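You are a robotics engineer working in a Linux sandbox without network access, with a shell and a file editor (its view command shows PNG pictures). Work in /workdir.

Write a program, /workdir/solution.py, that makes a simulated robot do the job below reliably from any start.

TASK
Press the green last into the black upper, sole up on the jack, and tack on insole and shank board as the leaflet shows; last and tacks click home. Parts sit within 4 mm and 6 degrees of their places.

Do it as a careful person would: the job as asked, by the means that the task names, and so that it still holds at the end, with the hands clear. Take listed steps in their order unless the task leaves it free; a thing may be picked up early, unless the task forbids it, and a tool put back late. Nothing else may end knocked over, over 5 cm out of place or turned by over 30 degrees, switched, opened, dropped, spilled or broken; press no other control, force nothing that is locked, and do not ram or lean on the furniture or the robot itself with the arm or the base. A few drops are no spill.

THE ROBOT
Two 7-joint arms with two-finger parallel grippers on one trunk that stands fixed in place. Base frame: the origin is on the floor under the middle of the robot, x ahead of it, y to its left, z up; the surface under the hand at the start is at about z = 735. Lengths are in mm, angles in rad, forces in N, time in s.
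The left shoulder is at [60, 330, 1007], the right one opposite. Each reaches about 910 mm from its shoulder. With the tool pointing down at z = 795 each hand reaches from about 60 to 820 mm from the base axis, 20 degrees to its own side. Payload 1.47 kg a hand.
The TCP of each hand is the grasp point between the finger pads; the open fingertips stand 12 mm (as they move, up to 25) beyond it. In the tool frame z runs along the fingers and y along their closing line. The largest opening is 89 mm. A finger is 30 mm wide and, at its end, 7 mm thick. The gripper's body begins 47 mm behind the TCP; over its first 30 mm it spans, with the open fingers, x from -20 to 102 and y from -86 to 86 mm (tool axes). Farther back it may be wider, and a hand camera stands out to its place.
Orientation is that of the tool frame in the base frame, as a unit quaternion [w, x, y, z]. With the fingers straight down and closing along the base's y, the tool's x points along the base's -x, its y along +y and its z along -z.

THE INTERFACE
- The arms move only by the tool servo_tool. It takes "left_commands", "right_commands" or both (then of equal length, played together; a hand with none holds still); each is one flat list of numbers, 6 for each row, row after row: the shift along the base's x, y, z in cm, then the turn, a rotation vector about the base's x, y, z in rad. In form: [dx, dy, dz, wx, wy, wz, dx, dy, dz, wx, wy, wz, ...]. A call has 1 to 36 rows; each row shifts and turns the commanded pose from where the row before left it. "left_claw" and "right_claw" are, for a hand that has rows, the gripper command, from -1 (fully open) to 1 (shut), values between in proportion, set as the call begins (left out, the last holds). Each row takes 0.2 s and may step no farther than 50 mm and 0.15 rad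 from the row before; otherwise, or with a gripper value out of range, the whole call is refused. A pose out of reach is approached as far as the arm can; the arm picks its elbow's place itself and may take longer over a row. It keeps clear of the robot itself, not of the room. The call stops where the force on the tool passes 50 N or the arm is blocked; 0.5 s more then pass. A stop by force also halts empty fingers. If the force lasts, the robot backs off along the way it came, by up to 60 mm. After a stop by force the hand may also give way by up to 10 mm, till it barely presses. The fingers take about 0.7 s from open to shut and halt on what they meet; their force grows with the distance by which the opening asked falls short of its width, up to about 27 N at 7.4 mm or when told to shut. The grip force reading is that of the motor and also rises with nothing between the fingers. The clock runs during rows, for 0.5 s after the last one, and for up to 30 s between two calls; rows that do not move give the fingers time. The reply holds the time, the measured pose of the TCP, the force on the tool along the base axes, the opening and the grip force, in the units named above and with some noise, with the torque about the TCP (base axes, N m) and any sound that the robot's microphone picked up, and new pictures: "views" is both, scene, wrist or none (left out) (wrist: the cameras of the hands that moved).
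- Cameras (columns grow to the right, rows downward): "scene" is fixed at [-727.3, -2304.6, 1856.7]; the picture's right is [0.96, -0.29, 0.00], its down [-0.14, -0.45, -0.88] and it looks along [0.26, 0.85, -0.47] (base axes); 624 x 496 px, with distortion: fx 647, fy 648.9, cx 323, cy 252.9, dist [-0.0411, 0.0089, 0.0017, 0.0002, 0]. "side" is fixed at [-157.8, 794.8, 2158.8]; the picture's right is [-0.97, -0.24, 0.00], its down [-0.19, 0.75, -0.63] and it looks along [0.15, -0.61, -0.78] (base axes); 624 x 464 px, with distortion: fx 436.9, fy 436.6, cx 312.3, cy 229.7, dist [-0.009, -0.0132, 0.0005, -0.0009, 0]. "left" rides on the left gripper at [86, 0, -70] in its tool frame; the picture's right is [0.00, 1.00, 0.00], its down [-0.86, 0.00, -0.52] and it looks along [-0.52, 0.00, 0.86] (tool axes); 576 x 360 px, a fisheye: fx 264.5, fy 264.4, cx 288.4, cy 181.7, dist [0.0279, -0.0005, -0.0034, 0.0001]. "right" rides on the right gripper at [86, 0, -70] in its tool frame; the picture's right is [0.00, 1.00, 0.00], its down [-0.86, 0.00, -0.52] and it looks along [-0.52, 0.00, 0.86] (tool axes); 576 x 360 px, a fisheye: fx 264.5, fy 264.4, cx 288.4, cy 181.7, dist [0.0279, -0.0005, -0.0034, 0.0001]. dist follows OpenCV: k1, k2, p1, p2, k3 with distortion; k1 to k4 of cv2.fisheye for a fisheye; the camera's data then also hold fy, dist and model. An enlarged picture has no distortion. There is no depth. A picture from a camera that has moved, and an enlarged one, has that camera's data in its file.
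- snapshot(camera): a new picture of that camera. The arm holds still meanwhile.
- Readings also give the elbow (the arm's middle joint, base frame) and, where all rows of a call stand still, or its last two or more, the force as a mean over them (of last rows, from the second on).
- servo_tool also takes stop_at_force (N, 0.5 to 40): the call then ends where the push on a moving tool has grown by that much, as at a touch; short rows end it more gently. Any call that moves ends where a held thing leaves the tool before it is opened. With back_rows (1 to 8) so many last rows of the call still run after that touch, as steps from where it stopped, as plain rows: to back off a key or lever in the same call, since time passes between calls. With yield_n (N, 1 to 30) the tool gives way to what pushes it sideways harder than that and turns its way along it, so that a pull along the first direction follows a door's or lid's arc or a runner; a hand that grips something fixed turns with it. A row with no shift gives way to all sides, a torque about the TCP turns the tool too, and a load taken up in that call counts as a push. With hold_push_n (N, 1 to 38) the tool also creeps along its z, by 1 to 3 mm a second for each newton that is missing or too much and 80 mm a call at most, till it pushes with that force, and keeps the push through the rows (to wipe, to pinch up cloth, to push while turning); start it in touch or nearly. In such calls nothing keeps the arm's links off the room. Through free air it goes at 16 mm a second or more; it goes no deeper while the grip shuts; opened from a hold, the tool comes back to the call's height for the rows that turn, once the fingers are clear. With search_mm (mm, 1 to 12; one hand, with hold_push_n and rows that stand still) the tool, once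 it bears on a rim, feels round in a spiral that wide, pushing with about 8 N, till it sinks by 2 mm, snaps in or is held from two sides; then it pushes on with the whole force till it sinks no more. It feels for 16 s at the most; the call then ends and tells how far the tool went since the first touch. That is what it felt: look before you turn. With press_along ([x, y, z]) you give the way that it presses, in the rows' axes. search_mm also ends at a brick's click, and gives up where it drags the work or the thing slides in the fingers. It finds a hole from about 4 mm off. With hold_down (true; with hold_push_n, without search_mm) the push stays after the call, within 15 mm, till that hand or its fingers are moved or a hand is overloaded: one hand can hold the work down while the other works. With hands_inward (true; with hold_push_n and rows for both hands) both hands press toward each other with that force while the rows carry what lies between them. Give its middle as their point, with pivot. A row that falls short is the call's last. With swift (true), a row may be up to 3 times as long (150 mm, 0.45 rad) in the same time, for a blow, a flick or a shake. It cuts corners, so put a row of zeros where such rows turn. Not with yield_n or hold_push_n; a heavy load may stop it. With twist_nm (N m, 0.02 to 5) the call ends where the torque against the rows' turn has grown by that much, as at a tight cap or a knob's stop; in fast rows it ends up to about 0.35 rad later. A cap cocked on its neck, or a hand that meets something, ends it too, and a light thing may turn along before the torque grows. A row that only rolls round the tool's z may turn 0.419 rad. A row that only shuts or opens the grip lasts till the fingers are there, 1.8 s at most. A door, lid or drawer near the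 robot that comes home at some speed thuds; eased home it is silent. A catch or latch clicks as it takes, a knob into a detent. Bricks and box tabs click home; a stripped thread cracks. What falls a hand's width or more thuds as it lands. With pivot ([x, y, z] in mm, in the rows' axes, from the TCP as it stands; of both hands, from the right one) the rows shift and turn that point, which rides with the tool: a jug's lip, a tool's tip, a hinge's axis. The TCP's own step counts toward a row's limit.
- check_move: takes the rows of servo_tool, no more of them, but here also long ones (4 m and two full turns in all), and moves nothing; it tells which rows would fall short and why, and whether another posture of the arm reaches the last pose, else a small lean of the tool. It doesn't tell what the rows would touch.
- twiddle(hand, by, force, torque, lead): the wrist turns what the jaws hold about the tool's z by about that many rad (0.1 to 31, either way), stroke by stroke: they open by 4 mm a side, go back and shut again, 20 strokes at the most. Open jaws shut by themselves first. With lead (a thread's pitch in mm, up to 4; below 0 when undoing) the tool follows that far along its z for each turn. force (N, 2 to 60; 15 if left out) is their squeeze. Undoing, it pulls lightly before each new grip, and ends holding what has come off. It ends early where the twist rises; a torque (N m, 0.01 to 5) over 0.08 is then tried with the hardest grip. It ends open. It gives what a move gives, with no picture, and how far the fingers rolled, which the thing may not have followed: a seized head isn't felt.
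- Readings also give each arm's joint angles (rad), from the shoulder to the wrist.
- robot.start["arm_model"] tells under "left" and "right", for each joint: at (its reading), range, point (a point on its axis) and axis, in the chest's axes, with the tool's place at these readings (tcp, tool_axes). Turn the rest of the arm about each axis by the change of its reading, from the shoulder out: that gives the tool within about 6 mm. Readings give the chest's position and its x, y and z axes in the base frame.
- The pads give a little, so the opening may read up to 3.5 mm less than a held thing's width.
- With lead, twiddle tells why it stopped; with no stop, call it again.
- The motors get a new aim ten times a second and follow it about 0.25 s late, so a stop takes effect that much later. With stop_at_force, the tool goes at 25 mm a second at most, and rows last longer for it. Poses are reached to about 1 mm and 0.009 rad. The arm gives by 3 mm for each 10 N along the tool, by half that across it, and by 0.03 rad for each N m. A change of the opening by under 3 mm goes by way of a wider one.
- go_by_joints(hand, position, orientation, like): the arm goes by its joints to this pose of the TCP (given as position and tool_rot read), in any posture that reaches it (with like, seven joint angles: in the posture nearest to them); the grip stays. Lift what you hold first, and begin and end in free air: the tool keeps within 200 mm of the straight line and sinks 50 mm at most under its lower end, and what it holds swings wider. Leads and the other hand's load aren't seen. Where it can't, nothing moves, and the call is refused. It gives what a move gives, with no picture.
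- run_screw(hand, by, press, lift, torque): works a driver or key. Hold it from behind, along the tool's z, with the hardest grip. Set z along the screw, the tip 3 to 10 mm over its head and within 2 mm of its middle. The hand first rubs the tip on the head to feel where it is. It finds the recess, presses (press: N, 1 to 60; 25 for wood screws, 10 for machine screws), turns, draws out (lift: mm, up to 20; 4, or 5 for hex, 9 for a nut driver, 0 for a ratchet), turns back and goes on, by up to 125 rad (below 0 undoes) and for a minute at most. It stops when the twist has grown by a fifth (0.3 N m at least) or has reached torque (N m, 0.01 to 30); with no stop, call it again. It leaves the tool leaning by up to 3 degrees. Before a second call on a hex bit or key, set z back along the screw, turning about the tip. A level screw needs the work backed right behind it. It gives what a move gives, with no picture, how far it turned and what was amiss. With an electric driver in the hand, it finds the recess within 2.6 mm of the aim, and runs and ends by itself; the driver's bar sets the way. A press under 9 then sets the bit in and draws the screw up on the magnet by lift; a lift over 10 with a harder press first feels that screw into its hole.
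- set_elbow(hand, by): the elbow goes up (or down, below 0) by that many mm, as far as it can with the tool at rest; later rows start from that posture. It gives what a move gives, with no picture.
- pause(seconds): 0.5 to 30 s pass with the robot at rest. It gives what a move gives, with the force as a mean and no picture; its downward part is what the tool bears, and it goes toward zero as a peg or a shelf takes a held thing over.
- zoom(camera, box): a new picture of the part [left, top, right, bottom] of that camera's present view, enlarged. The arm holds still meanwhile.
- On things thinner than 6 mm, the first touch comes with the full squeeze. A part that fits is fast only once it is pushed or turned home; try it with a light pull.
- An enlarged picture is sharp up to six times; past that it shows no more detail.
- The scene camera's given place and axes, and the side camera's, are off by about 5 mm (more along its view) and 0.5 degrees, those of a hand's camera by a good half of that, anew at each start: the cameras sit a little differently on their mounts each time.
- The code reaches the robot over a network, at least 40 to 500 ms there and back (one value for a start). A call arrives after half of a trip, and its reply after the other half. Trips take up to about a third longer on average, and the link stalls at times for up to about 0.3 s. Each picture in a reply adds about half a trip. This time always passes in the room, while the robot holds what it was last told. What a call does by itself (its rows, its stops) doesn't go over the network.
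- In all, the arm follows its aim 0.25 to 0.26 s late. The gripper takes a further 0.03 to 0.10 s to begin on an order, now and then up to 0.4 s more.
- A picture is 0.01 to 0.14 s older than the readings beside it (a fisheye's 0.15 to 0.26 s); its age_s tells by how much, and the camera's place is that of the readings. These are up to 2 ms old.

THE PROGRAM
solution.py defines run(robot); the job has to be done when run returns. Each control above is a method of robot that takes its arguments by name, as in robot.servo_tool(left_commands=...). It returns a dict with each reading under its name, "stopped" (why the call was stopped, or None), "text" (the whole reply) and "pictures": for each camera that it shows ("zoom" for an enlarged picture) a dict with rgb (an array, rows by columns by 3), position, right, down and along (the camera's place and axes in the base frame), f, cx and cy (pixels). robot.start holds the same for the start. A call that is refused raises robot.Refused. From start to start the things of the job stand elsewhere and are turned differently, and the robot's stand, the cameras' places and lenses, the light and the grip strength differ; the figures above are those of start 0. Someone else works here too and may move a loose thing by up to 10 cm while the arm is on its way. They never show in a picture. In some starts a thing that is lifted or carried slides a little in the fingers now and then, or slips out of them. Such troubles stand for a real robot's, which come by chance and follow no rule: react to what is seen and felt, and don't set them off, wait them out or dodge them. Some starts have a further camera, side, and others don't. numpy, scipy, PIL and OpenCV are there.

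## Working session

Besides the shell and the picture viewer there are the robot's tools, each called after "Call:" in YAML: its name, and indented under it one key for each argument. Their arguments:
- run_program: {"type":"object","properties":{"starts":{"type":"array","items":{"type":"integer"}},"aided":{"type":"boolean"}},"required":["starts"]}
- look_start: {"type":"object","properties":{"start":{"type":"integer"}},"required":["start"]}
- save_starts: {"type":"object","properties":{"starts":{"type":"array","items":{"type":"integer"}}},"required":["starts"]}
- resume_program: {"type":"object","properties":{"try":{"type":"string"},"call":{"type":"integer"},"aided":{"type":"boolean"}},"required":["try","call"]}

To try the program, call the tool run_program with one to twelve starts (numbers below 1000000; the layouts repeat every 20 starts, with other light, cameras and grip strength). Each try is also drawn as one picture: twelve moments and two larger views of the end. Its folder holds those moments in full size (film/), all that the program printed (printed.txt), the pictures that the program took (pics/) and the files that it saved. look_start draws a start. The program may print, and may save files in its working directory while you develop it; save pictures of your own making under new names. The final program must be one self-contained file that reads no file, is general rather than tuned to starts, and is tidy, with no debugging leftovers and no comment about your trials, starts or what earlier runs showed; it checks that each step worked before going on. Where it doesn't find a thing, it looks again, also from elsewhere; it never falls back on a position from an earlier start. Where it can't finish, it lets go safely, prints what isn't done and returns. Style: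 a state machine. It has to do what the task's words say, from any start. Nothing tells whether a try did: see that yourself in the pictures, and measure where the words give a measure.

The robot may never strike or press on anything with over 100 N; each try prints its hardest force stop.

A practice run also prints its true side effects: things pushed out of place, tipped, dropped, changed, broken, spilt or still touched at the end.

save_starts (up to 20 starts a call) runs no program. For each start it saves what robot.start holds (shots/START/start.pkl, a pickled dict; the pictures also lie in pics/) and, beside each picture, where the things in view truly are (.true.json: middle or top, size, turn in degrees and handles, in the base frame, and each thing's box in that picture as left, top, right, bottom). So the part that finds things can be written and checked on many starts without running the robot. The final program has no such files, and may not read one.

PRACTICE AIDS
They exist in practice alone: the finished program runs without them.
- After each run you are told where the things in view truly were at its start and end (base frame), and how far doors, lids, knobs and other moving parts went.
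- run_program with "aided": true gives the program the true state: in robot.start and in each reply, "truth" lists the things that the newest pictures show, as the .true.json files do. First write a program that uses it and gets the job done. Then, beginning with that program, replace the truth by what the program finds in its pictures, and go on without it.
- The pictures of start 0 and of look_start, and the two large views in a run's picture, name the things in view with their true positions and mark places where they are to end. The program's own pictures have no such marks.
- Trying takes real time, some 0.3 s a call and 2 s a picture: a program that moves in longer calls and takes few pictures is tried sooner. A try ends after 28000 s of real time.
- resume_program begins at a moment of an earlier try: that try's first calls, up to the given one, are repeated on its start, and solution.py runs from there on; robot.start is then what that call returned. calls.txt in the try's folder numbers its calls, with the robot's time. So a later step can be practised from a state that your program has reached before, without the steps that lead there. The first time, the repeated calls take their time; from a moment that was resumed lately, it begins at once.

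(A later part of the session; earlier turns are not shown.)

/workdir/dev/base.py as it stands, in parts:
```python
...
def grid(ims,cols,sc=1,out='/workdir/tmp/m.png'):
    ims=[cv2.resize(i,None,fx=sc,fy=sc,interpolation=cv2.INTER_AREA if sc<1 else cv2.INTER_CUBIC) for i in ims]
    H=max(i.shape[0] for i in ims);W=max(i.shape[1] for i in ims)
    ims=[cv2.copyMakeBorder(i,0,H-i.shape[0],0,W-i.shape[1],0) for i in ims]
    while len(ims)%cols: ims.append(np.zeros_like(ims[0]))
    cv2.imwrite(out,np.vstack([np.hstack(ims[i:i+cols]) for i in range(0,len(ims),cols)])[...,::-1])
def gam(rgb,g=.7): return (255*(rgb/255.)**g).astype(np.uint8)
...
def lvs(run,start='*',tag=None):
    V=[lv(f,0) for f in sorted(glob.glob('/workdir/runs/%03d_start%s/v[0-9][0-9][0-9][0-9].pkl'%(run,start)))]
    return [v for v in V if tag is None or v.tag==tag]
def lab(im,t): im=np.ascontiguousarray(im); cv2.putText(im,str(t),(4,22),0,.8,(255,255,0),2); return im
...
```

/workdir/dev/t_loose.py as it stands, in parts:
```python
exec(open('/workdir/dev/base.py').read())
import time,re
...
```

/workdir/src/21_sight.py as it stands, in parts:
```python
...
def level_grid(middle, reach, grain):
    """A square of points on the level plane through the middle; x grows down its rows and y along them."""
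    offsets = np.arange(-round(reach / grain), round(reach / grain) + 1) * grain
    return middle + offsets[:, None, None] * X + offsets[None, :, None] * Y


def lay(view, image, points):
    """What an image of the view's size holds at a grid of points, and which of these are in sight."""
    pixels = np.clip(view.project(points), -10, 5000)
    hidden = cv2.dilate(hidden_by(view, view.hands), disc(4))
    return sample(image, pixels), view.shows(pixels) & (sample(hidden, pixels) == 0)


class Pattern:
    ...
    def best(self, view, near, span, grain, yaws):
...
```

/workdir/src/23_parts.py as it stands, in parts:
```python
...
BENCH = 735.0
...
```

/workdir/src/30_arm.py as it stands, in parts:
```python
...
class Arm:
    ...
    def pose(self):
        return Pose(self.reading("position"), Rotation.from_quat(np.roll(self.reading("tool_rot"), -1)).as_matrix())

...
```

Call:
run_program:
  starts: [0,17,1,2,3,8,9,11]
  aided: true

```text
start 0: the program ran to its end; ended at 1051 s after 474 calls; force stops 0; side effects: none; picture: runs/028_start0/film.png
truly, at the start (base frame, mm): moulded upper middle [683.0, 230.0, 773.0], turned 2.0 degrees; punched insole middle [619.0, -32.0, 750.0], turned -1.0 degrees; shank board middle [563.0, -120.0, 750.0], turned -1.0 degrees; tack-holed last middle [660.0, 357.0, 777.0], turned 0.0 degrees; insole tack middle [499.0, 73.0, 741.0], turned 143.0 degrees; insole tack middle [505.0, -193.0, 741.0], turned -67.0 degrees; insole tack middle [748.0, -184.0, 741.0], turned 106.0 degrees; steel shank strip middle [560.0, -288.0, 750.0], turned 0.0 degrees; chestnut lift middle [520.0, -375.0, 752.0], turned 0.0 degrees; tack block middle [630.0, -200.0, 746.0], turned -90.0 degrees; insole rest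 middle [618.0, -66.0, 742.0], turned -91.0 degrees; ribbed heel tip middle [598.0, -375.0, 753.0], turned -90.0 degrees; cork filler middle [685.0, -288.0, 751.0], turned 0.0 degrees; soling parts board middle [635.0, -390.0, 742.0], turned -90.0 degrees; tan lift middle [674.0, -375.0, 752.0], turned 0.0 degrees; left-foot leather outsole middle [635.0, -479.0, 751.0], turned 0.0 degrees
truly, at the end (base frame, mm): moulded upper middle [660.0, 105.0, 821.0], turned -1.0 degrees; punched insole middle [661.0, 105.0, 861.0], turned -1.0 degrees; shank board middle [612.0, 106.0, 864.0], turned -1.0 degrees; tack-holed last middle [660.0, 105.0, 817.0], turned -1.0 degrees; insole tack middle [661.0, 105.0, 866.0], turned -49.0 degrees; insole tack middle [736.0, 104.0, 863.0], turned 0.0 degrees; insole tack middle [566.0, 106.0, 866.0], turned 15.0 degrees; chestnut lift middle [520.0, -375.0, 752.0], turned 0.0 degrees; steel shank strip middle [560.0, -288.0, 750.0], turned 0.0 degrees; ribbed heel tip middle [598.0, -375.0, 753.0], turned -90.0 degrees; soling parts board middle [635.0, -390.0, 742.0], turned -90.0 degrees; left-foot leather outsole middle [635.0, -479.0, 751.0], turned 0.0 degrees; tan lift middle [674.0, -375.0, 752.0], turned 0.0 degrees
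[367] PICK_TACK: the right arm did not get where it should (None)
[474] 4 of 4 clicks heard, 3 tacks seen in their places

start 17: the program ran to its end; ended at 561 s after 235 calls; force stops 0; side effects: wl last on the floor; wl upper was dropped, not set down; wl last was dropped, not set down; picture: runs/028_start17/film.png
truly, at the start (base frame, mm): moulded upper middle [347.0, 342.0, 773.0], turned 0.0 degrees; punched insole middle [421.0, 61.0, 750.0], turned 0.0 degrees; shank board middle [367.0, -29.0, 750.0], turned 0.0 degrees; tack-holed last middle [380.0, 472.0, 777.0], turned 0.0 degrees; insole tack middle [241.0, -77.0, 741.0], turned 65.0 degrees; insole tack middle [375.0, -93.0, 757.0], turned 90.0 degrees; insole tack middle [481.0, -103.0, 741.0], turned -162.0 degrees; tack block middle [375.0, -93.0, 746.0], turned -90.0 degrees; cork filler middle [435.0, -188.0, 751.0], turned 0.0 degrees; insole rest middle [421.0, 26.0, 742.0], turned -90.0 degrees; steel shank strip middle [310.0, -188.0, 750.0], turned 0.0 degrees; lasting leaflet middle [697.0, 243.0, 868.0], turned -98.0 degrees; ribbed heel tip middle [348.0, -275.0, 753.0], turned -90.0 degrees; tan lift middle [424.0, -275.0, 752.0], turned 0.0 degrees; chestnut lift middle [270.0, -275.0, 752.0], turned 0.0 degrees; dark lift middle [502.0, -275.0, 752.0], turned 0.0 degrees
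truly, at the end (base frame, mm): moulded upper middle [413.0, 205.0, 820.0], turned 0.0 degrees; punched insole middle [421.0, 61.0, 750.0], turned 0.0 degrees; shank board middle [367.0, -29.0, 750.0], turned 0.0 degrees; tack-holed last middle [416.0, 847.0, 34.0], turned -110.0 degrees; insole tack middle [241.0, -77.0, 741.0], turned 65.0 degrees; insole tack middle [375.0, -93.0, 757.0], turned 90.0 degrees; insole tack middle [481.0, -103.0, 741.0], turned -162.0 degrees; left-foot leather outsole middle [385.0, -380.0, 751.0], turned 0.0 degrees; ribbed heel tip middle [348.0, -275.0, 753.0], turned -90.0 degrees; tan lift middle [424.0, -275.0, 752.0], turned 0.0 degrees; soling parts board middle [385.0, -290.0, 742.0], turned -90.0 degrees; chestnut lift middle [270.0, -275.0, 752.0], turned 0.0 degrees; dark lift middle [502.0, -275.0, 752.0], turned 0.0 degrees; steel shank strip middle [310.0, -188.0, 750.0], turned 0.0 degrees; cork filler middle [435.0, -188.0, 751.0], turned 0.0 degrees; star nut middle [575.0, -395.0, 744.0], turned 90.0 degrees
[94] TURN_SHOE: the left arm was stopped on its way (practice drop at [377. 336. 956.])
[206] SEAT_SHOE: the right arm was stopped on its way (practice drop at [392. 284. 969.])
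[214] CHECK_JACK: the right camera cannot get a view of [402. 206. 860.]
[221] CHECK_JACK: the right camera cannot get a view of [402. 206. 860.]
[228] CHECK_JACK: the right camera cannot get a view of [402. 206. 860.]
[228] not done: last, insole, shank board, waist tack, heel tack, toe tack

start 1: the program ran to its end; ended at 560 s after 232 calls; force stops 0; side effects: wl upper was dropped, not set down; wl last was dropped, not set down; picture: runs/028_start1/film.png
truly, at the start (base frame, mm): moulded upper middle [517.0, 186.0, 773.0], turned -1.0 degrees; punched insole middle [533.0, -76.0, 750.0], turned 0.0 degrees; shank board middle [479.0, -166.0, 750.0], turned 0.0 degrees; tack-holed last middle [523.0, 304.0, 777.0], turned 0.0 degrees; insole tack middle [478.0, -221.0, 741.0], turned 97.0 degrees; insole tack middle [536.0, -217.0, 741.0], turned 73.0 degrees; insole tack middle [664.0, -244.0, 741.0], turned 124.0 degrees; steel shank strip middle [460.0, -338.0, 750.0], turned 0.0 degrees; tack block middle [530.0, -250.0, 746.0], turned -90.0 degrees; insole rest middle [534.0, -110.0, 742.0], turned -90.0 degrees; chestnut lift middle [420.0, -425.0, 752.0], turned 0.0 degrees; cork filler middle [585.0, -338.0, 751.0], turned 0.0 degrees
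truly, at the end (base frame, mm): moulded upper middle [559.0, 55.0, 820.0], turned 0.0 degrees; punched insole middle [533.0, -76.0, 750.0], turned 0.0 degrees; shank board middle [479.0, -166.0, 750.0], turned 0.0 degrees; tack-holed last middle [650.0, 205.0, 769.0], turned -38.0 degrees; insole tack middle [478.0, -221.0, 741.0], turned 97.0 degrees; insole tack middle [536.0, -217.0, 741.0], turned 73.0 degrees; insole tack middle [664.0, -244.0, 741.0], turned 124.0 degrees; chestnut lift middle [420.0, -425.0, 752.0], turned 0.0 degrees; steel shank strip middle [460.0, -338.0, 750.0], turned 0.0 degrees; ribbed heel tip middle [498.0, -425.0, 753.0], turned -90.0 degrees; soling parts board middle [535.0, -440.0, 742.0], turned -90.0 degrees; tan lift middle [574.0, -425.0, 752.0], turned 0.0 degrees; tack block middle [530.0, -250.0, 746.0], turned -90.0 degrees; cork filler middle [585.0, -338.0, 751.0], turned 0.0 degrees; left-foot leather outsole middle [535.0, -530.0, 751.0], turned 0.0 degrees; dark lift middle [652.0, -425.0, 752.0], turned 0.0 degrees
[93] TURN_SHOE: the left arm was stopped on its way (practice drop at [481. 183. 932.])
[203] SEAT_SHOE: the right arm was stopped on its way (practice drop at [518. 136. 971.])
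[211] CHECK_JACK: the right camera cannot get a view of [551.  56. 860.]
[218] CHECK_JACK: the right camera cannot get a view of [551.  56. 860.]
[225] CHECK_JACK: the right camera cannot get a view of [551.  56. 860.]
[225] not done: last, insole, shank board, waist tack, heel tack, toe tack

start 2: the program ran to its end; ended at 565 s after 232 calls; force stops 0; side effects: wl last on the floor; wl upper was dropped, not set down; wl last was dropped, not set down; picture: runs/028_start2/film.png
truly, at the start (base frame, mm): moulded upper middle [373.0, 288.0, 773.0], turned 1.0 degrees; punched insole middle [400.0, 20.0, 750.0], turned 0.0 degrees; shank board middle [345.0, -70.0, 750.0], turned 0.0 degrees; tack-holed last middle [454.0, 409.0, 777.0], turned 2.0 degrees; insole tack middle [282.0, -153.0, 741.0], turned 97.0 degrees; insole tack middle [369.0, -120.0, 741.0], turned 126.0 degrees; insole tack middle [530.0, -155.0, 741.0], turned 175.0 degrees; tack block middle [380.0, -150.0, 746.0], turned -90.0 degrees; cork filler middle [435.0, -238.0, 751.0], turned 0.0 degrees; steel shank strip middle [310.0, -238.0, 750.0], turned 0.0 degrees; insole rest middle [400.0, -15.0, 742.0], turned -90.0 degrees; tan lift middle [424.0, -325.0, 752.0], turned 0.0 degrees; dark lift middle [502.0, -325.0, 752.0], turned 0.0 degrees; ribbed heel tip middle [348.0, -325.0, 753.0], turned -90.0 degrees; soling parts board middle [385.0, -340.0, 742.0], turned -90.0 degrees; chestnut lift middle [270.0, -325.0, 752.0], turned 0.0 degrees
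truly, at the end (base frame, mm): moulded upper middle [410.0, 156.0, 820.0], turned 0.0 degrees; punched insole middle [400.0, 20.0, 750.0], turned 0.0 degrees; shank board middle [345.0, -70.0, 750.0], turned 0.0 degrees; tack-holed last middle [430.0, 876.0, 34.0], turned 36.0 degrees; insole tack middle [282.0, -153.0, 741.0], turned 97.0 degrees; insole tack middle [369.0, -120.0, 741.0], turned 126.0 degrees; insole tack middle [530.0, -155.0, 741.0], turned 175.0 degrees; ribbed heel tip middle [348.0, -325.0, 753.0], turned -90.0 degrees; left-foot leather outsole middle [385.0, -430.0, 751.0], turned 0.0 degrees; tan lift middle [424.0, -325.0, 752.0], turned 0.0 degrees; chestnut lift middle [270.0, -325.0, 752.0], turned 0.0 degrees; soling parts board middle [385.0, -340.0, 742.0], turned -90.0 degrees; steel shank strip middle [310.0, -238.0, 750.0], turned 0.0 degrees; dark lift middle [502.0, -325.0, 752.0], turned 0.0 degrees; cork filler middle [435.0, -238.0, 751.0], turned 0.0 degrees; star nut middle [575.0, -445.0, 744.0], turned 90.0 degrees
[103] SEAT_SHOE: the right arm was stopped on its way (practice drop at [400. 192. 968.])
[168] SEAT_SHOE: the upper met something 9 mm over its seat
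[210] TURN_SHOE: the left arm was stopped on its way (practice drop at [425. 403. 945.])
[217] CHECK_JACK: the right camera cannot get a view of [402. 156. 860.]
[224] CHECK_JACK: the right camera cannot get a view of [402. 156. 860.]
[231] CHECK_JACK: the right camera cannot get a view of [402. 156. 860.]
[231] not done: last, insole, shank board, waist tack, heel tack, toe tack

start 3: the program ran to its end; ended at 596 s after 222 calls; force stops 0; side effects: none; picture: runs/028_start3/film.png
truly, at the start (base frame, mm): moulded upper middle [555.0, 139.0, 773.0], turned -1.0 degrees; punched insole middle [508.0, -123.0, 750.0], turned 2.0 degrees; shank board middle [456.0, -215.0, 750.0], turned 2.0 degrees; tack-holed last middle [547.0, 260.0, 777.0], turned -1.0 degrees; insole tack middle [423.0, -282.0, 741.0], turned 35.0 degrees; insole tack middle [613.0, -308.0, 741.0], turned 162.0 degrees; insole tack middle [657.0, -289.0, 741.0], turned 63.0 degrees; steel shank strip middle [460.0, -388.0, 750.0], turned 0.0 degrees; tack block middle [530.0, -300.0, 746.0], turned -90.0 degrees; chestnut lift middle [420.0, -475.0, 752.0], turned 0.0 degrees; insole rest middle [509.0, -158.0, 742.0], turned -88.0 degrees; cork filler middle [585.0, -388.0, 751.0], turned 0.0 degrees; ribbed heel tip middle [498.0, -475.0, 753.0], turned -90.0 degrees; tan lift middle [574.0, -475.0, 752.0], turned 0.0 degrees; soling parts board middle [535.0, -490.0, 742.0], turned -90.0 degrees
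truly, at the end (base frame, mm): moulded upper middle [546.0, 118.0, 769.0], turned -7.0 degrees; punched insole middle [508.0, -123.0, 750.0], turned 2.0 degrees; shank board middle [456.0, -215.0, 750.0], turned 2.0 degrees; tack-holed last middle [547.0, 260.0, 777.0], turned -1.0 degrees; insole tack middle [423.0, -282.0, 741.0], turned 35.0 degrees; insole tack middle [613.0, -308.0, 741.0], turned 162.0 degrees; insole tack middle [657.0, -289.0, 741.0], turned 63.0 degrees; steel shank strip middle [460.0, -388.0, 750.0], turned 0.0 degrees; chestnut lift middle [420.0, -475.0, 752.0], turned 0.0 degrees; ribbed heel tip middle [498.0, -475.0, 753.0], turned -90.0 degrees; tack block middle [530.0, -300.0, 746.0], turned -90.0 degrees; cork filler middle [585.0, -388.0, 751.0], turned 0.0 degrees; soling parts board middle [535.0, -490.0, 742.0], turned -90.0 degrees; tan lift middle [574.0, -475.0, 752.0], turned 0.0 degrees; left-foot leather outsole middle [535.0, -579.0, 751.0], turned 0.0 degrees; insole rest middle [509.0, -158.0, 742.0], turned -88.0 degrees
[104] SEAT_SHOE: the right arm was stopped on its way (practice drop at [513.  58. 965.])
[144] PICK_SHOE: the fingers cannot get at the upper
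[182] PICK_SHOE: the fingers cannot get at the upper
[220] PICK_SHOE: the fingers cannot get at the upper
[220] not done: upper, last, insole, shank board, waist tack, heel tack, toe tack

start 8: the program ran to its end; ended at 641 s after 247 calls; force stops 0; side effects: none; picture: runs/028_start8/film.png
truly, at the start (base frame, mm): moulded upper middle [355.0, 344.0, 773.0], turned 1.0 degrees; punched insole middle [417.0, 56.0, 750.0], turned 1.0 degrees; shank board middle [364.0, -35.0, 750.0], turned 1.0 degrees; tack-holed last middle [389.0, 461.0, 777.0], turned -2.0 degrees; insole tack middle [245.0, -25.0, 741.0], turned 165.0 degrees; insole tack middle [407.0, -104.0, 757.0], turned 92.0 degrees; insole tack middle [594.0, -104.0, 741.0], turned -119.0 degrees; tack block middle [407.0, -104.0, 746.0], turned -88.0 degrees; insole rest middle [417.0, 22.0, 742.0], turned -89.0 degrees; cork filler middle [435.0, -188.0, 751.0], turned 0.0 degrees; steel shank strip middle [310.0, -188.0, 750.0], turned 0.0 degrees; lasting leaflet middle [676.0, 151.0, 868.0], turned -87.0 degrees; ribbed heel tip middle [348.0, -275.0, 753.0], turned -90.0 degrees; tan lift middle [424.0, -275.0, 752.0], turned 0.0 degrees; chestnut lift middle [270.0, -275.0, 752.0], turned 0.0 degrees; dark lift middle [502.0, -275.0, 752.0], turned 0.0 degrees
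truly, at the end (base frame, mm): moulded upper middle [360.0, 351.0, 769.0], turned 0.0 degrees; punched insole middle [417.0, 56.0, 750.0], turned 1.0 degrees; shank board middle [364.0, -35.0, 750.0], turned 1.0 degrees; tack-holed last middle [389.0, 461.0, 777.0], turned -2.0 degrees; insole tack middle [245.0, -25.0, 741.0], turned 165.0 degrees; insole tack middle [407.0, -104.0, 757.0], turned 92.0 degrees; insole tack middle [594.0, -104.0, 741.0], turned -119.0 degrees; left-foot leather outsole middle [385.0, -380.0, 751.0], turned 0.0 degrees; ribbed heel tip middle [348.0, -275.0, 753.0], turned -90.0 degrees; tan lift middle [424.0, -275.0, 752.0], turned 0.0 degrees; soling parts board middle [385.0, -290.0, 742.0], turned -90.0 degrees; chestnut lift middle [270.0, -275.0, 752.0], turned 0.0 degrees; dark lift middle [502.0, -275.0, 752.0], turned 0.0 degrees; steel shank strip middle [310.0, -188.0, 750.0], turned 0.0 degrees; cork filler middle [435.0, -188.0, 751.0], turned 0.0 degrees; star nut middle [575.0, -395.0, 744.0], turned 90.0 degrees
[107] SEAT_SHOE: the right arm was stopped on its way (practice drop at [395. 230. 970.])
[198] TURN_SHOE: the upper cannot be made out in the left hand
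[207] TURN_SHOE: the upper cannot be made out in the left hand
[216] TURN_SHOE: the upper cannot be made out in the left hand
[216] not done: upper, last, insole, shank board, waist tack, heel tack, toe tack

start 9: the program ran to its end; ended at 502 s after 225 calls; force stops 0; side effects: wl upper was dropped, not set down; wl last was dropped, not set down; picture: runs/028_start9/film.png
truly, at the start (base frame, mm): moulded upper middle [419.0, 286.0, 773.0], turned 5.0 degrees; punched insole middle [444.0, 27.0, 750.0], turned 1.0 degrees; shank board middle [390.0, -63.0, 750.0], turned 1.0 degrees; tack-holed last middle [439.0, 411.0, 777.0], turned -2.0 degrees; insole tack middle [341.0, -136.0, 741.0], turned 151.0 degrees; insole tack middle [412.0, -158.0, 757.0], turned 86.0 degrees; insole tack middle [612.0, -143.0, 741.0], turned -141.0 degrees; tack block middle [412.0, -158.0, 746.0], turned -94.0 degrees; cork filler middle [485.0, -238.0, 751.0], turned 0.0 degrees; steel shank strip middle [360.0, -238.0, 750.0], turned 0.0 degrees; insole rest middle [445.0, -7.0, 742.0], turned -89.0 degrees; tan lift middle [474.0, -325.0, 752.0], turned 0.0 degrees; ribbed heel tip middle [398.0, -325.0, 753.0], turned -90.0 degrees; dark lift middle [552.0, -325.0, 752.0], turned 0.0 degrees; soling parts board middle [435.0, -340.0, 742.0], turned -90.0 degrees; chestnut lift middle [320.0, -325.0, 752.0], turned 0.0 degrees
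truly, at the end (base frame, mm): moulded upper middle [461.0, 154.0, 820.0], turned -1.0 degrees; punched insole middle [444.0, 27.0, 750.0], turned 1.0 degrees; shank board middle [390.0, -63.0, 750.0], turned 1.0 degrees; tack-holed last middle [518.0, 359.0, 769.0], turned -63.0 degrees; insole tack middle [341.0, -136.0, 741.0], turned 151.0 degrees; insole tack middle [412.0, -158.0, 757.0], turned 86.0 degrees; insole tack middle [612.0, -143.0, 741.0], turned -141.0 degrees; ribbed heel tip middle [398.0, -325.0, 753.0], turned -90.0 degrees; chestnut lift middle [320.0, -325.0, 752.0], turned 0.0 degrees; left-foot leather outsole middle [435.0, -430.0, 751.0], turned 0.0 degrees; soling parts board middle [435.0, -340.0, 742.0], turned -90.0 degrees; tan lift middle [474.0, -325.0, 752.0], turned 0.0 degrees; steel shank strip middle [360.0, -238.0, 750.0], turned 0.0 degrees; cork filler middle [485.0, -238.0, 751.0], turned 0.0 degrees; dark lift middle [552.0, -325.0, 752.0], turned 0.0 degrees; tack block middle [412.0, -158.0, 746.0], turned -94.0 degrees
[90] TURN_SHOE: the left arm was stopped on its way (practice drop at [385. 277. 946.])
[201] SEAT_SHOE: the right arm was stopped on its way (practice drop at [425. 252. 968.])
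[209] CHECK_JACK: the right camera cannot get a view of [452. 156. 860.]
[216] CHECK_JACK: the right camera cannot get a view of [452. 156. 860.]
[223] CHECK_JACK: the right camera cannot get a view of [452. 156. 860.]
[223] not done: last, insole, shank board, waist tack, heel tack, toe tack

start 11: the program ran to its end; ended at 504 s after 183 calls; force stops 0; side effects: none; picture: runs/028_start11/film.png
truly, at the start (base frame, mm): moulded upper middle [543.0, 143.0, 773.0], turned -2.0 degrees; punched insole middle [540.0, -125.0, 750.0], turned -2.0 degrees; shank board middle [482.0, -213.0, 750.0], turned -2.0 degrees; tack-holed last middle [531.0, 267.0, 777.0], turned -4.0 degrees; insole tack middle [433.0, -294.0, 741.0], turned 95.0 degrees; insole tack middle [625.0, -276.0, 741.0], turned -166.0 degrees; insole tack middle [654.0, -283.0, 741.0], turned 52.0 degrees; steel shank strip middle [460.0, -388.0, 750.0], turned 0.0 degrees; tack block middle [530.0, -300.0, 746.0], turned -90.0 degrees; chestnut lift middle [420.0, -475.0, 752.0], turned 0.0 degrees; cork filler middle [585.0, -388.0, 751.0], turned 0.0 degrees; ribbed heel tip middle [498.0, -475.0, 753.0], turned -90.0 degrees; insole rest middle [539.0, -160.0, 742.0], turned -92.0 degrees; tan lift middle [574.0, -475.0, 752.0], turned 0.0 degrees; soling parts board middle [535.0, -490.0, 742.0], turned -90.0 degrees; dark lift middle [652.0, -475.0, 752.0], turned 0.0 degrees
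truly, at the end (base frame, mm): moulded upper middle [513.0, 159.0, 769.0], turned 3.0 degrees; punched insole middle [540.0, -125.0, 750.0], turned -2.0 degrees; shank board middle [482.0, -213.0, 750.0], turned -2.0 degrees; tack-holed last middle [531.0, 267.0, 777.0], turned -4.0 degrees; insole tack middle [433.0, -294.0, 741.0], turned 95.0 degrees; insole tack middle [625.0, -276.0, 741.0], turned -166.0 degrees; insole tack middle [654.0, -283.0, 741.0], turned 52.0 degrees; steel shank strip middle [460.0, -388.0, 750.0], turned 0.0 degrees; chestnut lift middle [420.0, -475.0, 752.0], turned 0.0 degrees; ribbed heel tip middle [498.0, -475.0, 753.0], turned -90.0 degrees; tack block middle [530.0, -300.0, 746.0], turned -90.0 degrees; cork filler middle [585.0, -388.0, 751.0], turned 0.0 degrees; soling parts board middle [535.0, -490.0, 742.0], turned -90.0 degrees; tan lift middle [574.0, -475.0, 752.0], turned 0.0 degrees; left-foot leather outsole middle [535.0, -579.0, 751.0], turned 0.0 degrees; insole rest middle [539.0, -160.0, 742.0], turned -92.0 degrees
[103] SEAT_SHOE: the right arm was stopped on its way (practice drop at [530.  30. 971.])
[157] TURN_SHOE: the upper cannot be made out in the left hand
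[166] TURN_SHOE: the upper cannot be made out in the left hand
[175] TURN_SHOE: the upper cannot be made out in the left hand
[175] not done: upper, last, insole, shank board, waist tack, heel tack, toe tack
```

```bash
cd /workdir && for s in 17 2 3 8 11; do echo "== $s"; awk '/practice drop at/{p=1} p' runs/028_start$s/log.txt | grep -v "^[0-9]* t.*RECOVER\|refused" | cut -c1-130 | head -24; done; ls runs/028_start17/film
```

```text
== 17
>> TURN_SHOE: the left arm was stopped on its way (practice drop at [377. 336. 956.])
95 t252 CHECK_JACK upper
   [101] fit_shape 0.25 mid [404.7 199.7 822.2] [406.5 200.8 858.9] r[-0.5  4.2  2.2]
   truth moulded upper [390.0, 328.0, 773.0] -11.0 180
101 t260 PICK_SHOE upper
   [132] fit_shape 0.88 mid [389.  329.4 772.1] [388.3 328.1 735.4] r[ -1.   -0.5 -11.7]
   [135] fit_shape 0.93 mid [389.  328.9 772.3] [388.2 327.7 735.5] r[ -1.   -0.4 -11.5]
   [137] take left [353.3 335.3 798.1] gap 64.1 asked 0.0
   truth moulded upper [390.0, 328.0, 773.0] -11.0 180
138 t341 TURN_SHOE upper
   [139] carried in 1 calls [-0.0, 0.3, -0.7, 2.3, 1.0, 2.1, -1.2] room 89
   [145] fit_shape 0.83 mid [420.9 293.  957.2] [419.7 256.2 957. ] r[-88.5   1.6   0.5]
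   [145] fit_shape 0.84 mid [421.  293.  957.2] [419.8 256.3 957. ] r[-88.5   1.6   0.6]
   [148] take right [405.9 259.9 960.7] gap 77.0 asked 0.0
   truth moulded upper [421.0, 295.0, 957.0] 0.0 91
152 t381 SEAT_SHOE upper
   [153] carried in 1 calls [1.1, 0.6, -0.1, 1.2, 0.1, 1.3, 1.0] room 44
   [159] fit_shape 0.88 mid [408.2 205.1 942.2] [407.4 206.1 978.9] r[-0.4  0.  -0.2]
   [159] fit_shape 0.88 mid [408.2 205.1 942.2] [407.4 206.1 978.9] r[-0.4  0.  -0.2]
   [163] touch [396.9 208.6 856. ]
   truth moulded upper [409.0, 205.0, 940.0] -1.0 0
165 t408 CHECK_JACK upper
   [172] fit_shape 0.71 mid [412.2 205.2 823.4] [410.7 204.9 860.1] r[ 1.6 -1.1 -0.3]
>> done: upper
== 2
>> SEAT_SHOE: the right arm was stopped on its way (practice drop at [400. 192. 968.])
104 t264 CHECK_JACK upper
   [111] fit_shape 0.30 mid [414.7 149.4 823. ] [412.6 150.8 859.7] r[-0.7 -2.1 -4.9]
   truth moulded upper [425.0, 236.0, 769.0] -8.0 42
111 t275 PICK_SHOE upper
   [142] fit_shape 0.17 mid [510.3 536.3 555.3] [517.8 508.8 532.2] r[-47.3 -17.2  -5.1]
   [142] fit_shape 0.19 mid [470.6 517.  658.3] [474.9 530.6 692.2] r[-20.4   8.5   1.6]
   [142] fit_shape 0.22 mid [489.1 516.7 603. ] [500.1 538.9 575.8] r[  34.    45.5 -150.5]
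   [142] fit_shape 0.17 mid [485.8 540.1 662.5] [487.4 504.9 651.8] r[  -5.3 -104.7 -137.6]
   [151] fit_shape 0.35 mid [427.6 254.9 796.8] [423.1 237.7 764.6] r[-26.9   5.4  -2.5]
   [151] fit_shape 0.92 mid [425.1 236.7 771.9] [433.8 259.8 799.2] r[-38.5  15.4  -2.1]
   [154] fit_shape 0.92 mid [426.1 237.8 772. ] [434.9 260.9 799.2] r[-38.5  15.6  -2.1]
   [156] take left [419.  261.3 797.4] gap 76.9 asked 0.0
   truth moulded upper [425.0, 236.0, 769.0] -8.0 42
157 t398 SEAT_SHOE upper
   [158] carried in 1 calls [-0.0, -0.4, 0.4, 2.3, 0.2, 1.1, 0.3] room 92
   [164] fit_shape 0.88 mid [410.6 153.5 941.5] [410.3 153.7 978.2] r[0.8 0.8 1.1]
   [164] fit_shape 0.88 mid [410.6 153.5 941.5] [410.3 153.7 978.2] r[0.8 0.8 1.1]
   [168] touch [393.7 160.9 863.5]
   truth moulded upper [411.0, 155.0, 939.0] 1.0 2
>> SEAT_SHOE: the upper met something 9 mm over its seat
170 t426 SEAT_SHOE upper
   [171] carried in 1 calls [0.0, -0.4, 0.4, 2.4, 0.2, 1.1, 0.3] room 92
   [177] fit_shape 0.87 mid [411.2 154.  941.2] [412.6 154.2 977.9] r[ 0.9  3.4 -1.8]
== 3
>> SEAT_SHOE: the right arm was stopped on its way (practice drop at [513.  58. 965.])
105 t272 CHECK_JACK upper
   [112] fit_shape 0.28 mid [553.3   1.8 823.6] [556.1   3.7 860.2] r[-1.7  5.5 -0.1]
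   truth moulded upper [546.0, 118.0, 769.0] -7.0 36
112 t285 PICK_SHOE upper
   [144] fit_shape 0.21 mid [549.1 122.3 786.7] [555.2 145.3 814.7] r[ -14.1  -61.4 -167.8]
   [144] fit_shape 0.31 mid [534.6 143.  779.9] [532.6 123.  810.7] r[ -4.8 -48.1 168.4]
   [144] fit_shape 0.90 mid [546.1 118.1 771.2] [555.5 138.3 800.5] r[-32.8  16.3  -2.3]
   truth moulded upper [546.0, 118.0, 769.0] -7.0 36
>> PICK_SHOE: the fingers cannot get at the upper
144 t354 CHECK_JACK upper
   [151] fit_shape 0.27 mid [552.8   2.  824. ] [555.4   3.5 860.7] r[-1.2  5.3 -0.3]
   truth moulded upper [546.0, 118.0, 769.0] -7.0 36
151 t394 PICK_SHOE upper
   [182] fit_shape 0.22 mid [537.4 120.8 782.1] [543.3 144.1 809.9] r[ 13.2  62.4 168.2]
   [182] fit_shape 0.25 mid [528.7 139.1 793.6] [531.6 125.1 827.5] r[  5.5 -32.7 175.4]
   [182] fit_shape 0.90 mid [546.3 118.4 771.2] [555.7 138.4 800.6] r[-32.4  16.4  -2.2]
   truth moulded upper [546.0, 118.0, 769.0] -7.0 36
>> PICK_SHOE: the fingers cannot get at the upper
182 t462 CHECK_JACK upper
   [189] fit_shape 0.28 mid [555.9   2.2 824.5] [558.1   3.8 861.1] r[-1.4  4.7  0.4]
   truth moulded upper [546.0, 118.0, 769.0] -7.0 36
189 t503 PICK_SHOE upper
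   [220] fit_shape 0.24 mid [550.1 120.8 785.3] [552.2 145.9 812.1] r[  -4.8  -66.9 -164.5]
== 8
>> SEAT_SHOE: the right arm was stopped on its way (practice drop at [395. 230. 970.])
108 t293 CHECK_JACK upper
   [115] fit_shape 0.24 mid [406.1 200.8 824.1] [408.5 202.  860.7] r[-0.8  5.  -1.8]
   truth moulded upper [389.0, 299.0, 773.0] -13.0 74
115 t304 PICK_SHOE upper
   [146] fit_shape 0.33 mid [374.2 304.9 762.9] [380.  307.2 726.7] r[-11.2  -4.9 170.8]
   [146] fit_shape 0.32 mid [393.6 323.7 775.3] [379.8 292.5 761.7] r[ 22.2  90.5 131.6]
   [146] fit_shape 0.29 mid [386.4 324.9 764.5] [384.6 289.5 754.8] r[-73.4  -0.3  -3.1]
   [146] fit_shape 0.25 mid [389.7 298.1 757.6] [386.  315.6 725.5] r[ 27.6  10.7 -24.6]
   [155] fit_shape 0.25 mid [510.5 584.3 564.2] [510.6 550.4 550.1] r[-66.3  -1.7   0.4]
   [155] fit_shape 0.35 mid [477.7 571.9 628.4] [476.3 535.2 629.8] r[-89.6 -23.6 -23.6]
   [155] fit_shape 0.20 mid [486.9 565.6 610.6] [498.7 585.5 582. ] r[  33.7   40.4 -154.4]
   [155] fit_shape 0.14 mid [495.2 555.9 574.2] [500.8 589.5 588. ] r[113.   -9.9  -7.5]
   [172] fit_shape 0.18 mid [ 163.6 -224.3  745.7] [ 157.8 -237.5  711.9] r[-24.  -11.4 -89.3]
   [172] fit_shape 0.35 mid [ 157.7 -145.3  670.6] [ 194.4 -144.4  671.3] r[ 69.2 -72.2 -66.2]
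   [172] fit_shape 0.14 mid [ 176.9 -148.9  667.8] [ 141.3 -153.3  659.6] r[-50.9  60.7 -54.3]
   [172] fit_shape 0.16 mid [ 158.1 -207.9  721.7] [ 156.2 -199.4  685.9] r[14.8 -8.2 89.4]
   [183] fit_shape 0.95 mid [390.5 300.2 775.1] [397.2 335.2 784.3] r[105.  -13.4  -6.6]
   [187] fit_shape 0.97 mid [390.9 300.2 775.3] [397.6 335.1 784.4] r[104.8 -13.6  -6.6]
   [189] take left [412.6 297.3 785.9] gap 20.3 asked 0.0
   truth moulded upper [389.0, 299.0, 773.0] -13.0 74
190 t541 TURN_SHOE upper
   [192] carried in 2 calls [-0.0, 0.2, -0.0, 2.6, 1.5, 1.6, 2.0] room 55
   [198] fit_shape 0.28 mid [427.5  91.3 921.8] [431.3  87.8 958.2] r[  -7.     7.  -176.5]
== 11
>> SEAT_SHOE: the right arm was stopped on its way (practice drop at [530.  30. 971.])
104 t292 CHECK_JACK upper
   [111] fit_shape 0.26 mid [553.8   3.2 823.3] [556.9   4.7 859.9] r[-1.1  6.  -1. ]
   truth moulded upper [539.0, 101.0, 773.0] -7.0 74
111 t306 PICK_SHOE upper
   [143] fit_shape 0.34 mid [543.2 103.9 775.8] [538.2 105.8 739.4] r[ 14.2  -2.7 178.8]
   [143] fit_shape 0.88 mid [538.1 103.1 774.8] [540.6 138.5 784.6] r[106.4  -7.4  -1.7]
   [146] fit_shape 0.95 mid [539.6 102.8 775.2] [542.2 138.2 784.7] r[106.1  -7.6  -1.8]
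   [148] take left [560.7 103.2 784.9] gap 12.3 asked 0.0
   truth moulded upper [539.0, 101.0, 773.0] -7.0 74
149 t404 TURN_SHOE upper
   [151] carried in 2 calls [-0.1, 0.4, 0.1, 2.2, 1.6, 1.5, 2.1] room 57
   [157] fit_shape 0.14 mid [518.9  83.3 919.5] [521.6  82.8 956.2] r[  -4.4   -0.6 -177.8]
   [157] fit_shape 0.23 mid [537.1  83.5 928.3] [536.1  83.6 965.1] r[   4.1   -2.1 -169.1]
   truth moulded upper [525.0, 59.0, 955.0] -161.0 70
>> TURN_SHOE: the upper cannot be made out in the left hand
159 t437 TURN_SHOE upper
   [160] carried in 1 calls [-0.1, 0.4, 0.1, 2.2, 1.6, 1.5, 2.1] room 58
   [166] fit_shape 0.14 mid [514.9  73.  919.2] [519.   72.1 955.7] r[  8.2  -0.1 177.6]
   [166] fit_shape 0.21 mid [538.7  78.  930.4] [538.   78.2 967.1] r[   3.5   -2.  -166.6]
   truth moulded upper [526.0, 59.0, 956.0] -161.0 70
>> TURN_SHOE: the upper cannot be made out in the left hand
168 t460 TURN_SHOE upper
   [169] carried in 1 calls [-0.1, 0.4, 0.1, 2.2, 1.6, 1.5, 2.1] room 58
00_0s.png
01_22s.png
02_61s.png
03_107s.png
04_139s.png
05_174s.png
06_219s.png
07_260s.png
08_332s.png
09_392s.png
10_494s.png
11_561s.png
```

View /workdir/runs/028_start2/film.png

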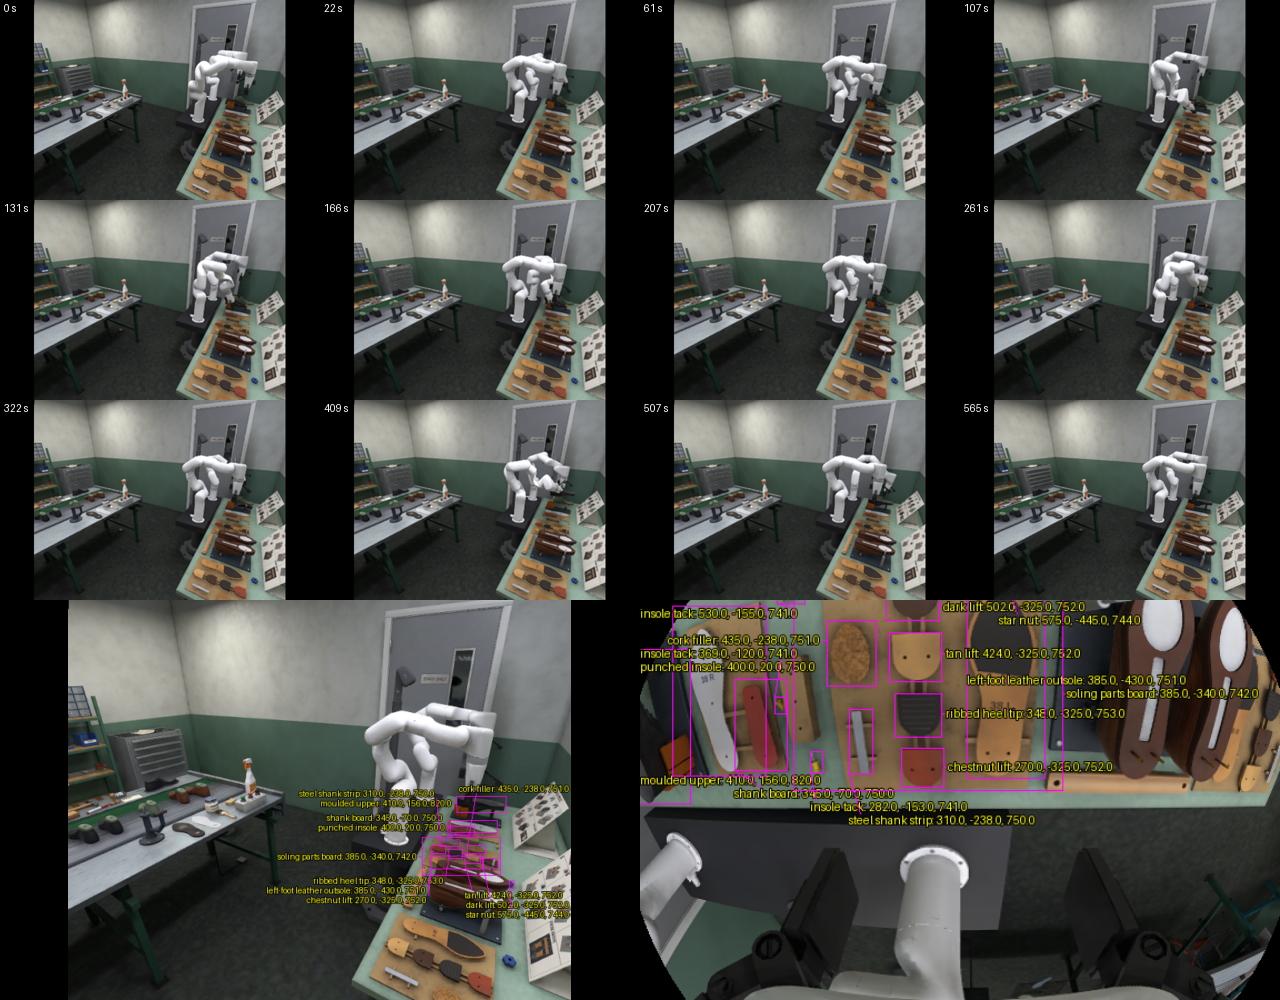

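```bash
cd /workdir && cat > tmp/t2.py <<'E'
exec(open('/workdir/dev/base.py').read())
def mosaic(V,mid=(520,150),reach=520,g=1.8):
    P=level_grid(np.array([*mid,BENCH]),reach,g); out=np.zeros(P.shape[:2]+(3,),np.uint8); best=np.full(P.shape[:2],1e9)
    for v in V:
        im,seen=lay(v,v.rgb,P); d=np.linalg.norm(P-v.pose.p,axis=-1); u=seen&(d<best); out[u]=im[u]; best[u]=d[u]
    out=np.ascontiguousarray(gam(out)[::-1,::-1])
    for y in range(-300,700,100): cv2.putText(out,str(y),(int((mid[1]+reach-y)/g),12),0,.4,(255,255,0),1)
    for x in range(100,1000,100): cv2.putText(out,str(x),(0,int((mid[0]+reach-x)/g)),0,.4,(255,255,0),1)
    return out
ims=[mosaic(lvs(28,2,'SURVEY')[:6])]
ims+=[lab(gam(v.rgb),(s,v.n)) for s in (8,11) for v in lvs(28,s,'TURN_SHOE') if v.n>150 and v.n<(200 if s==8 else 158)]
ims+=[lab(gam(v.rgb),(3,v.n)) for v in lvs(28,3,'PICK_SHOE') if 136<v.n<142]
grid(ims[:6],3,.75)
E
python tmp/t2.py
```

```text
(no output)
```

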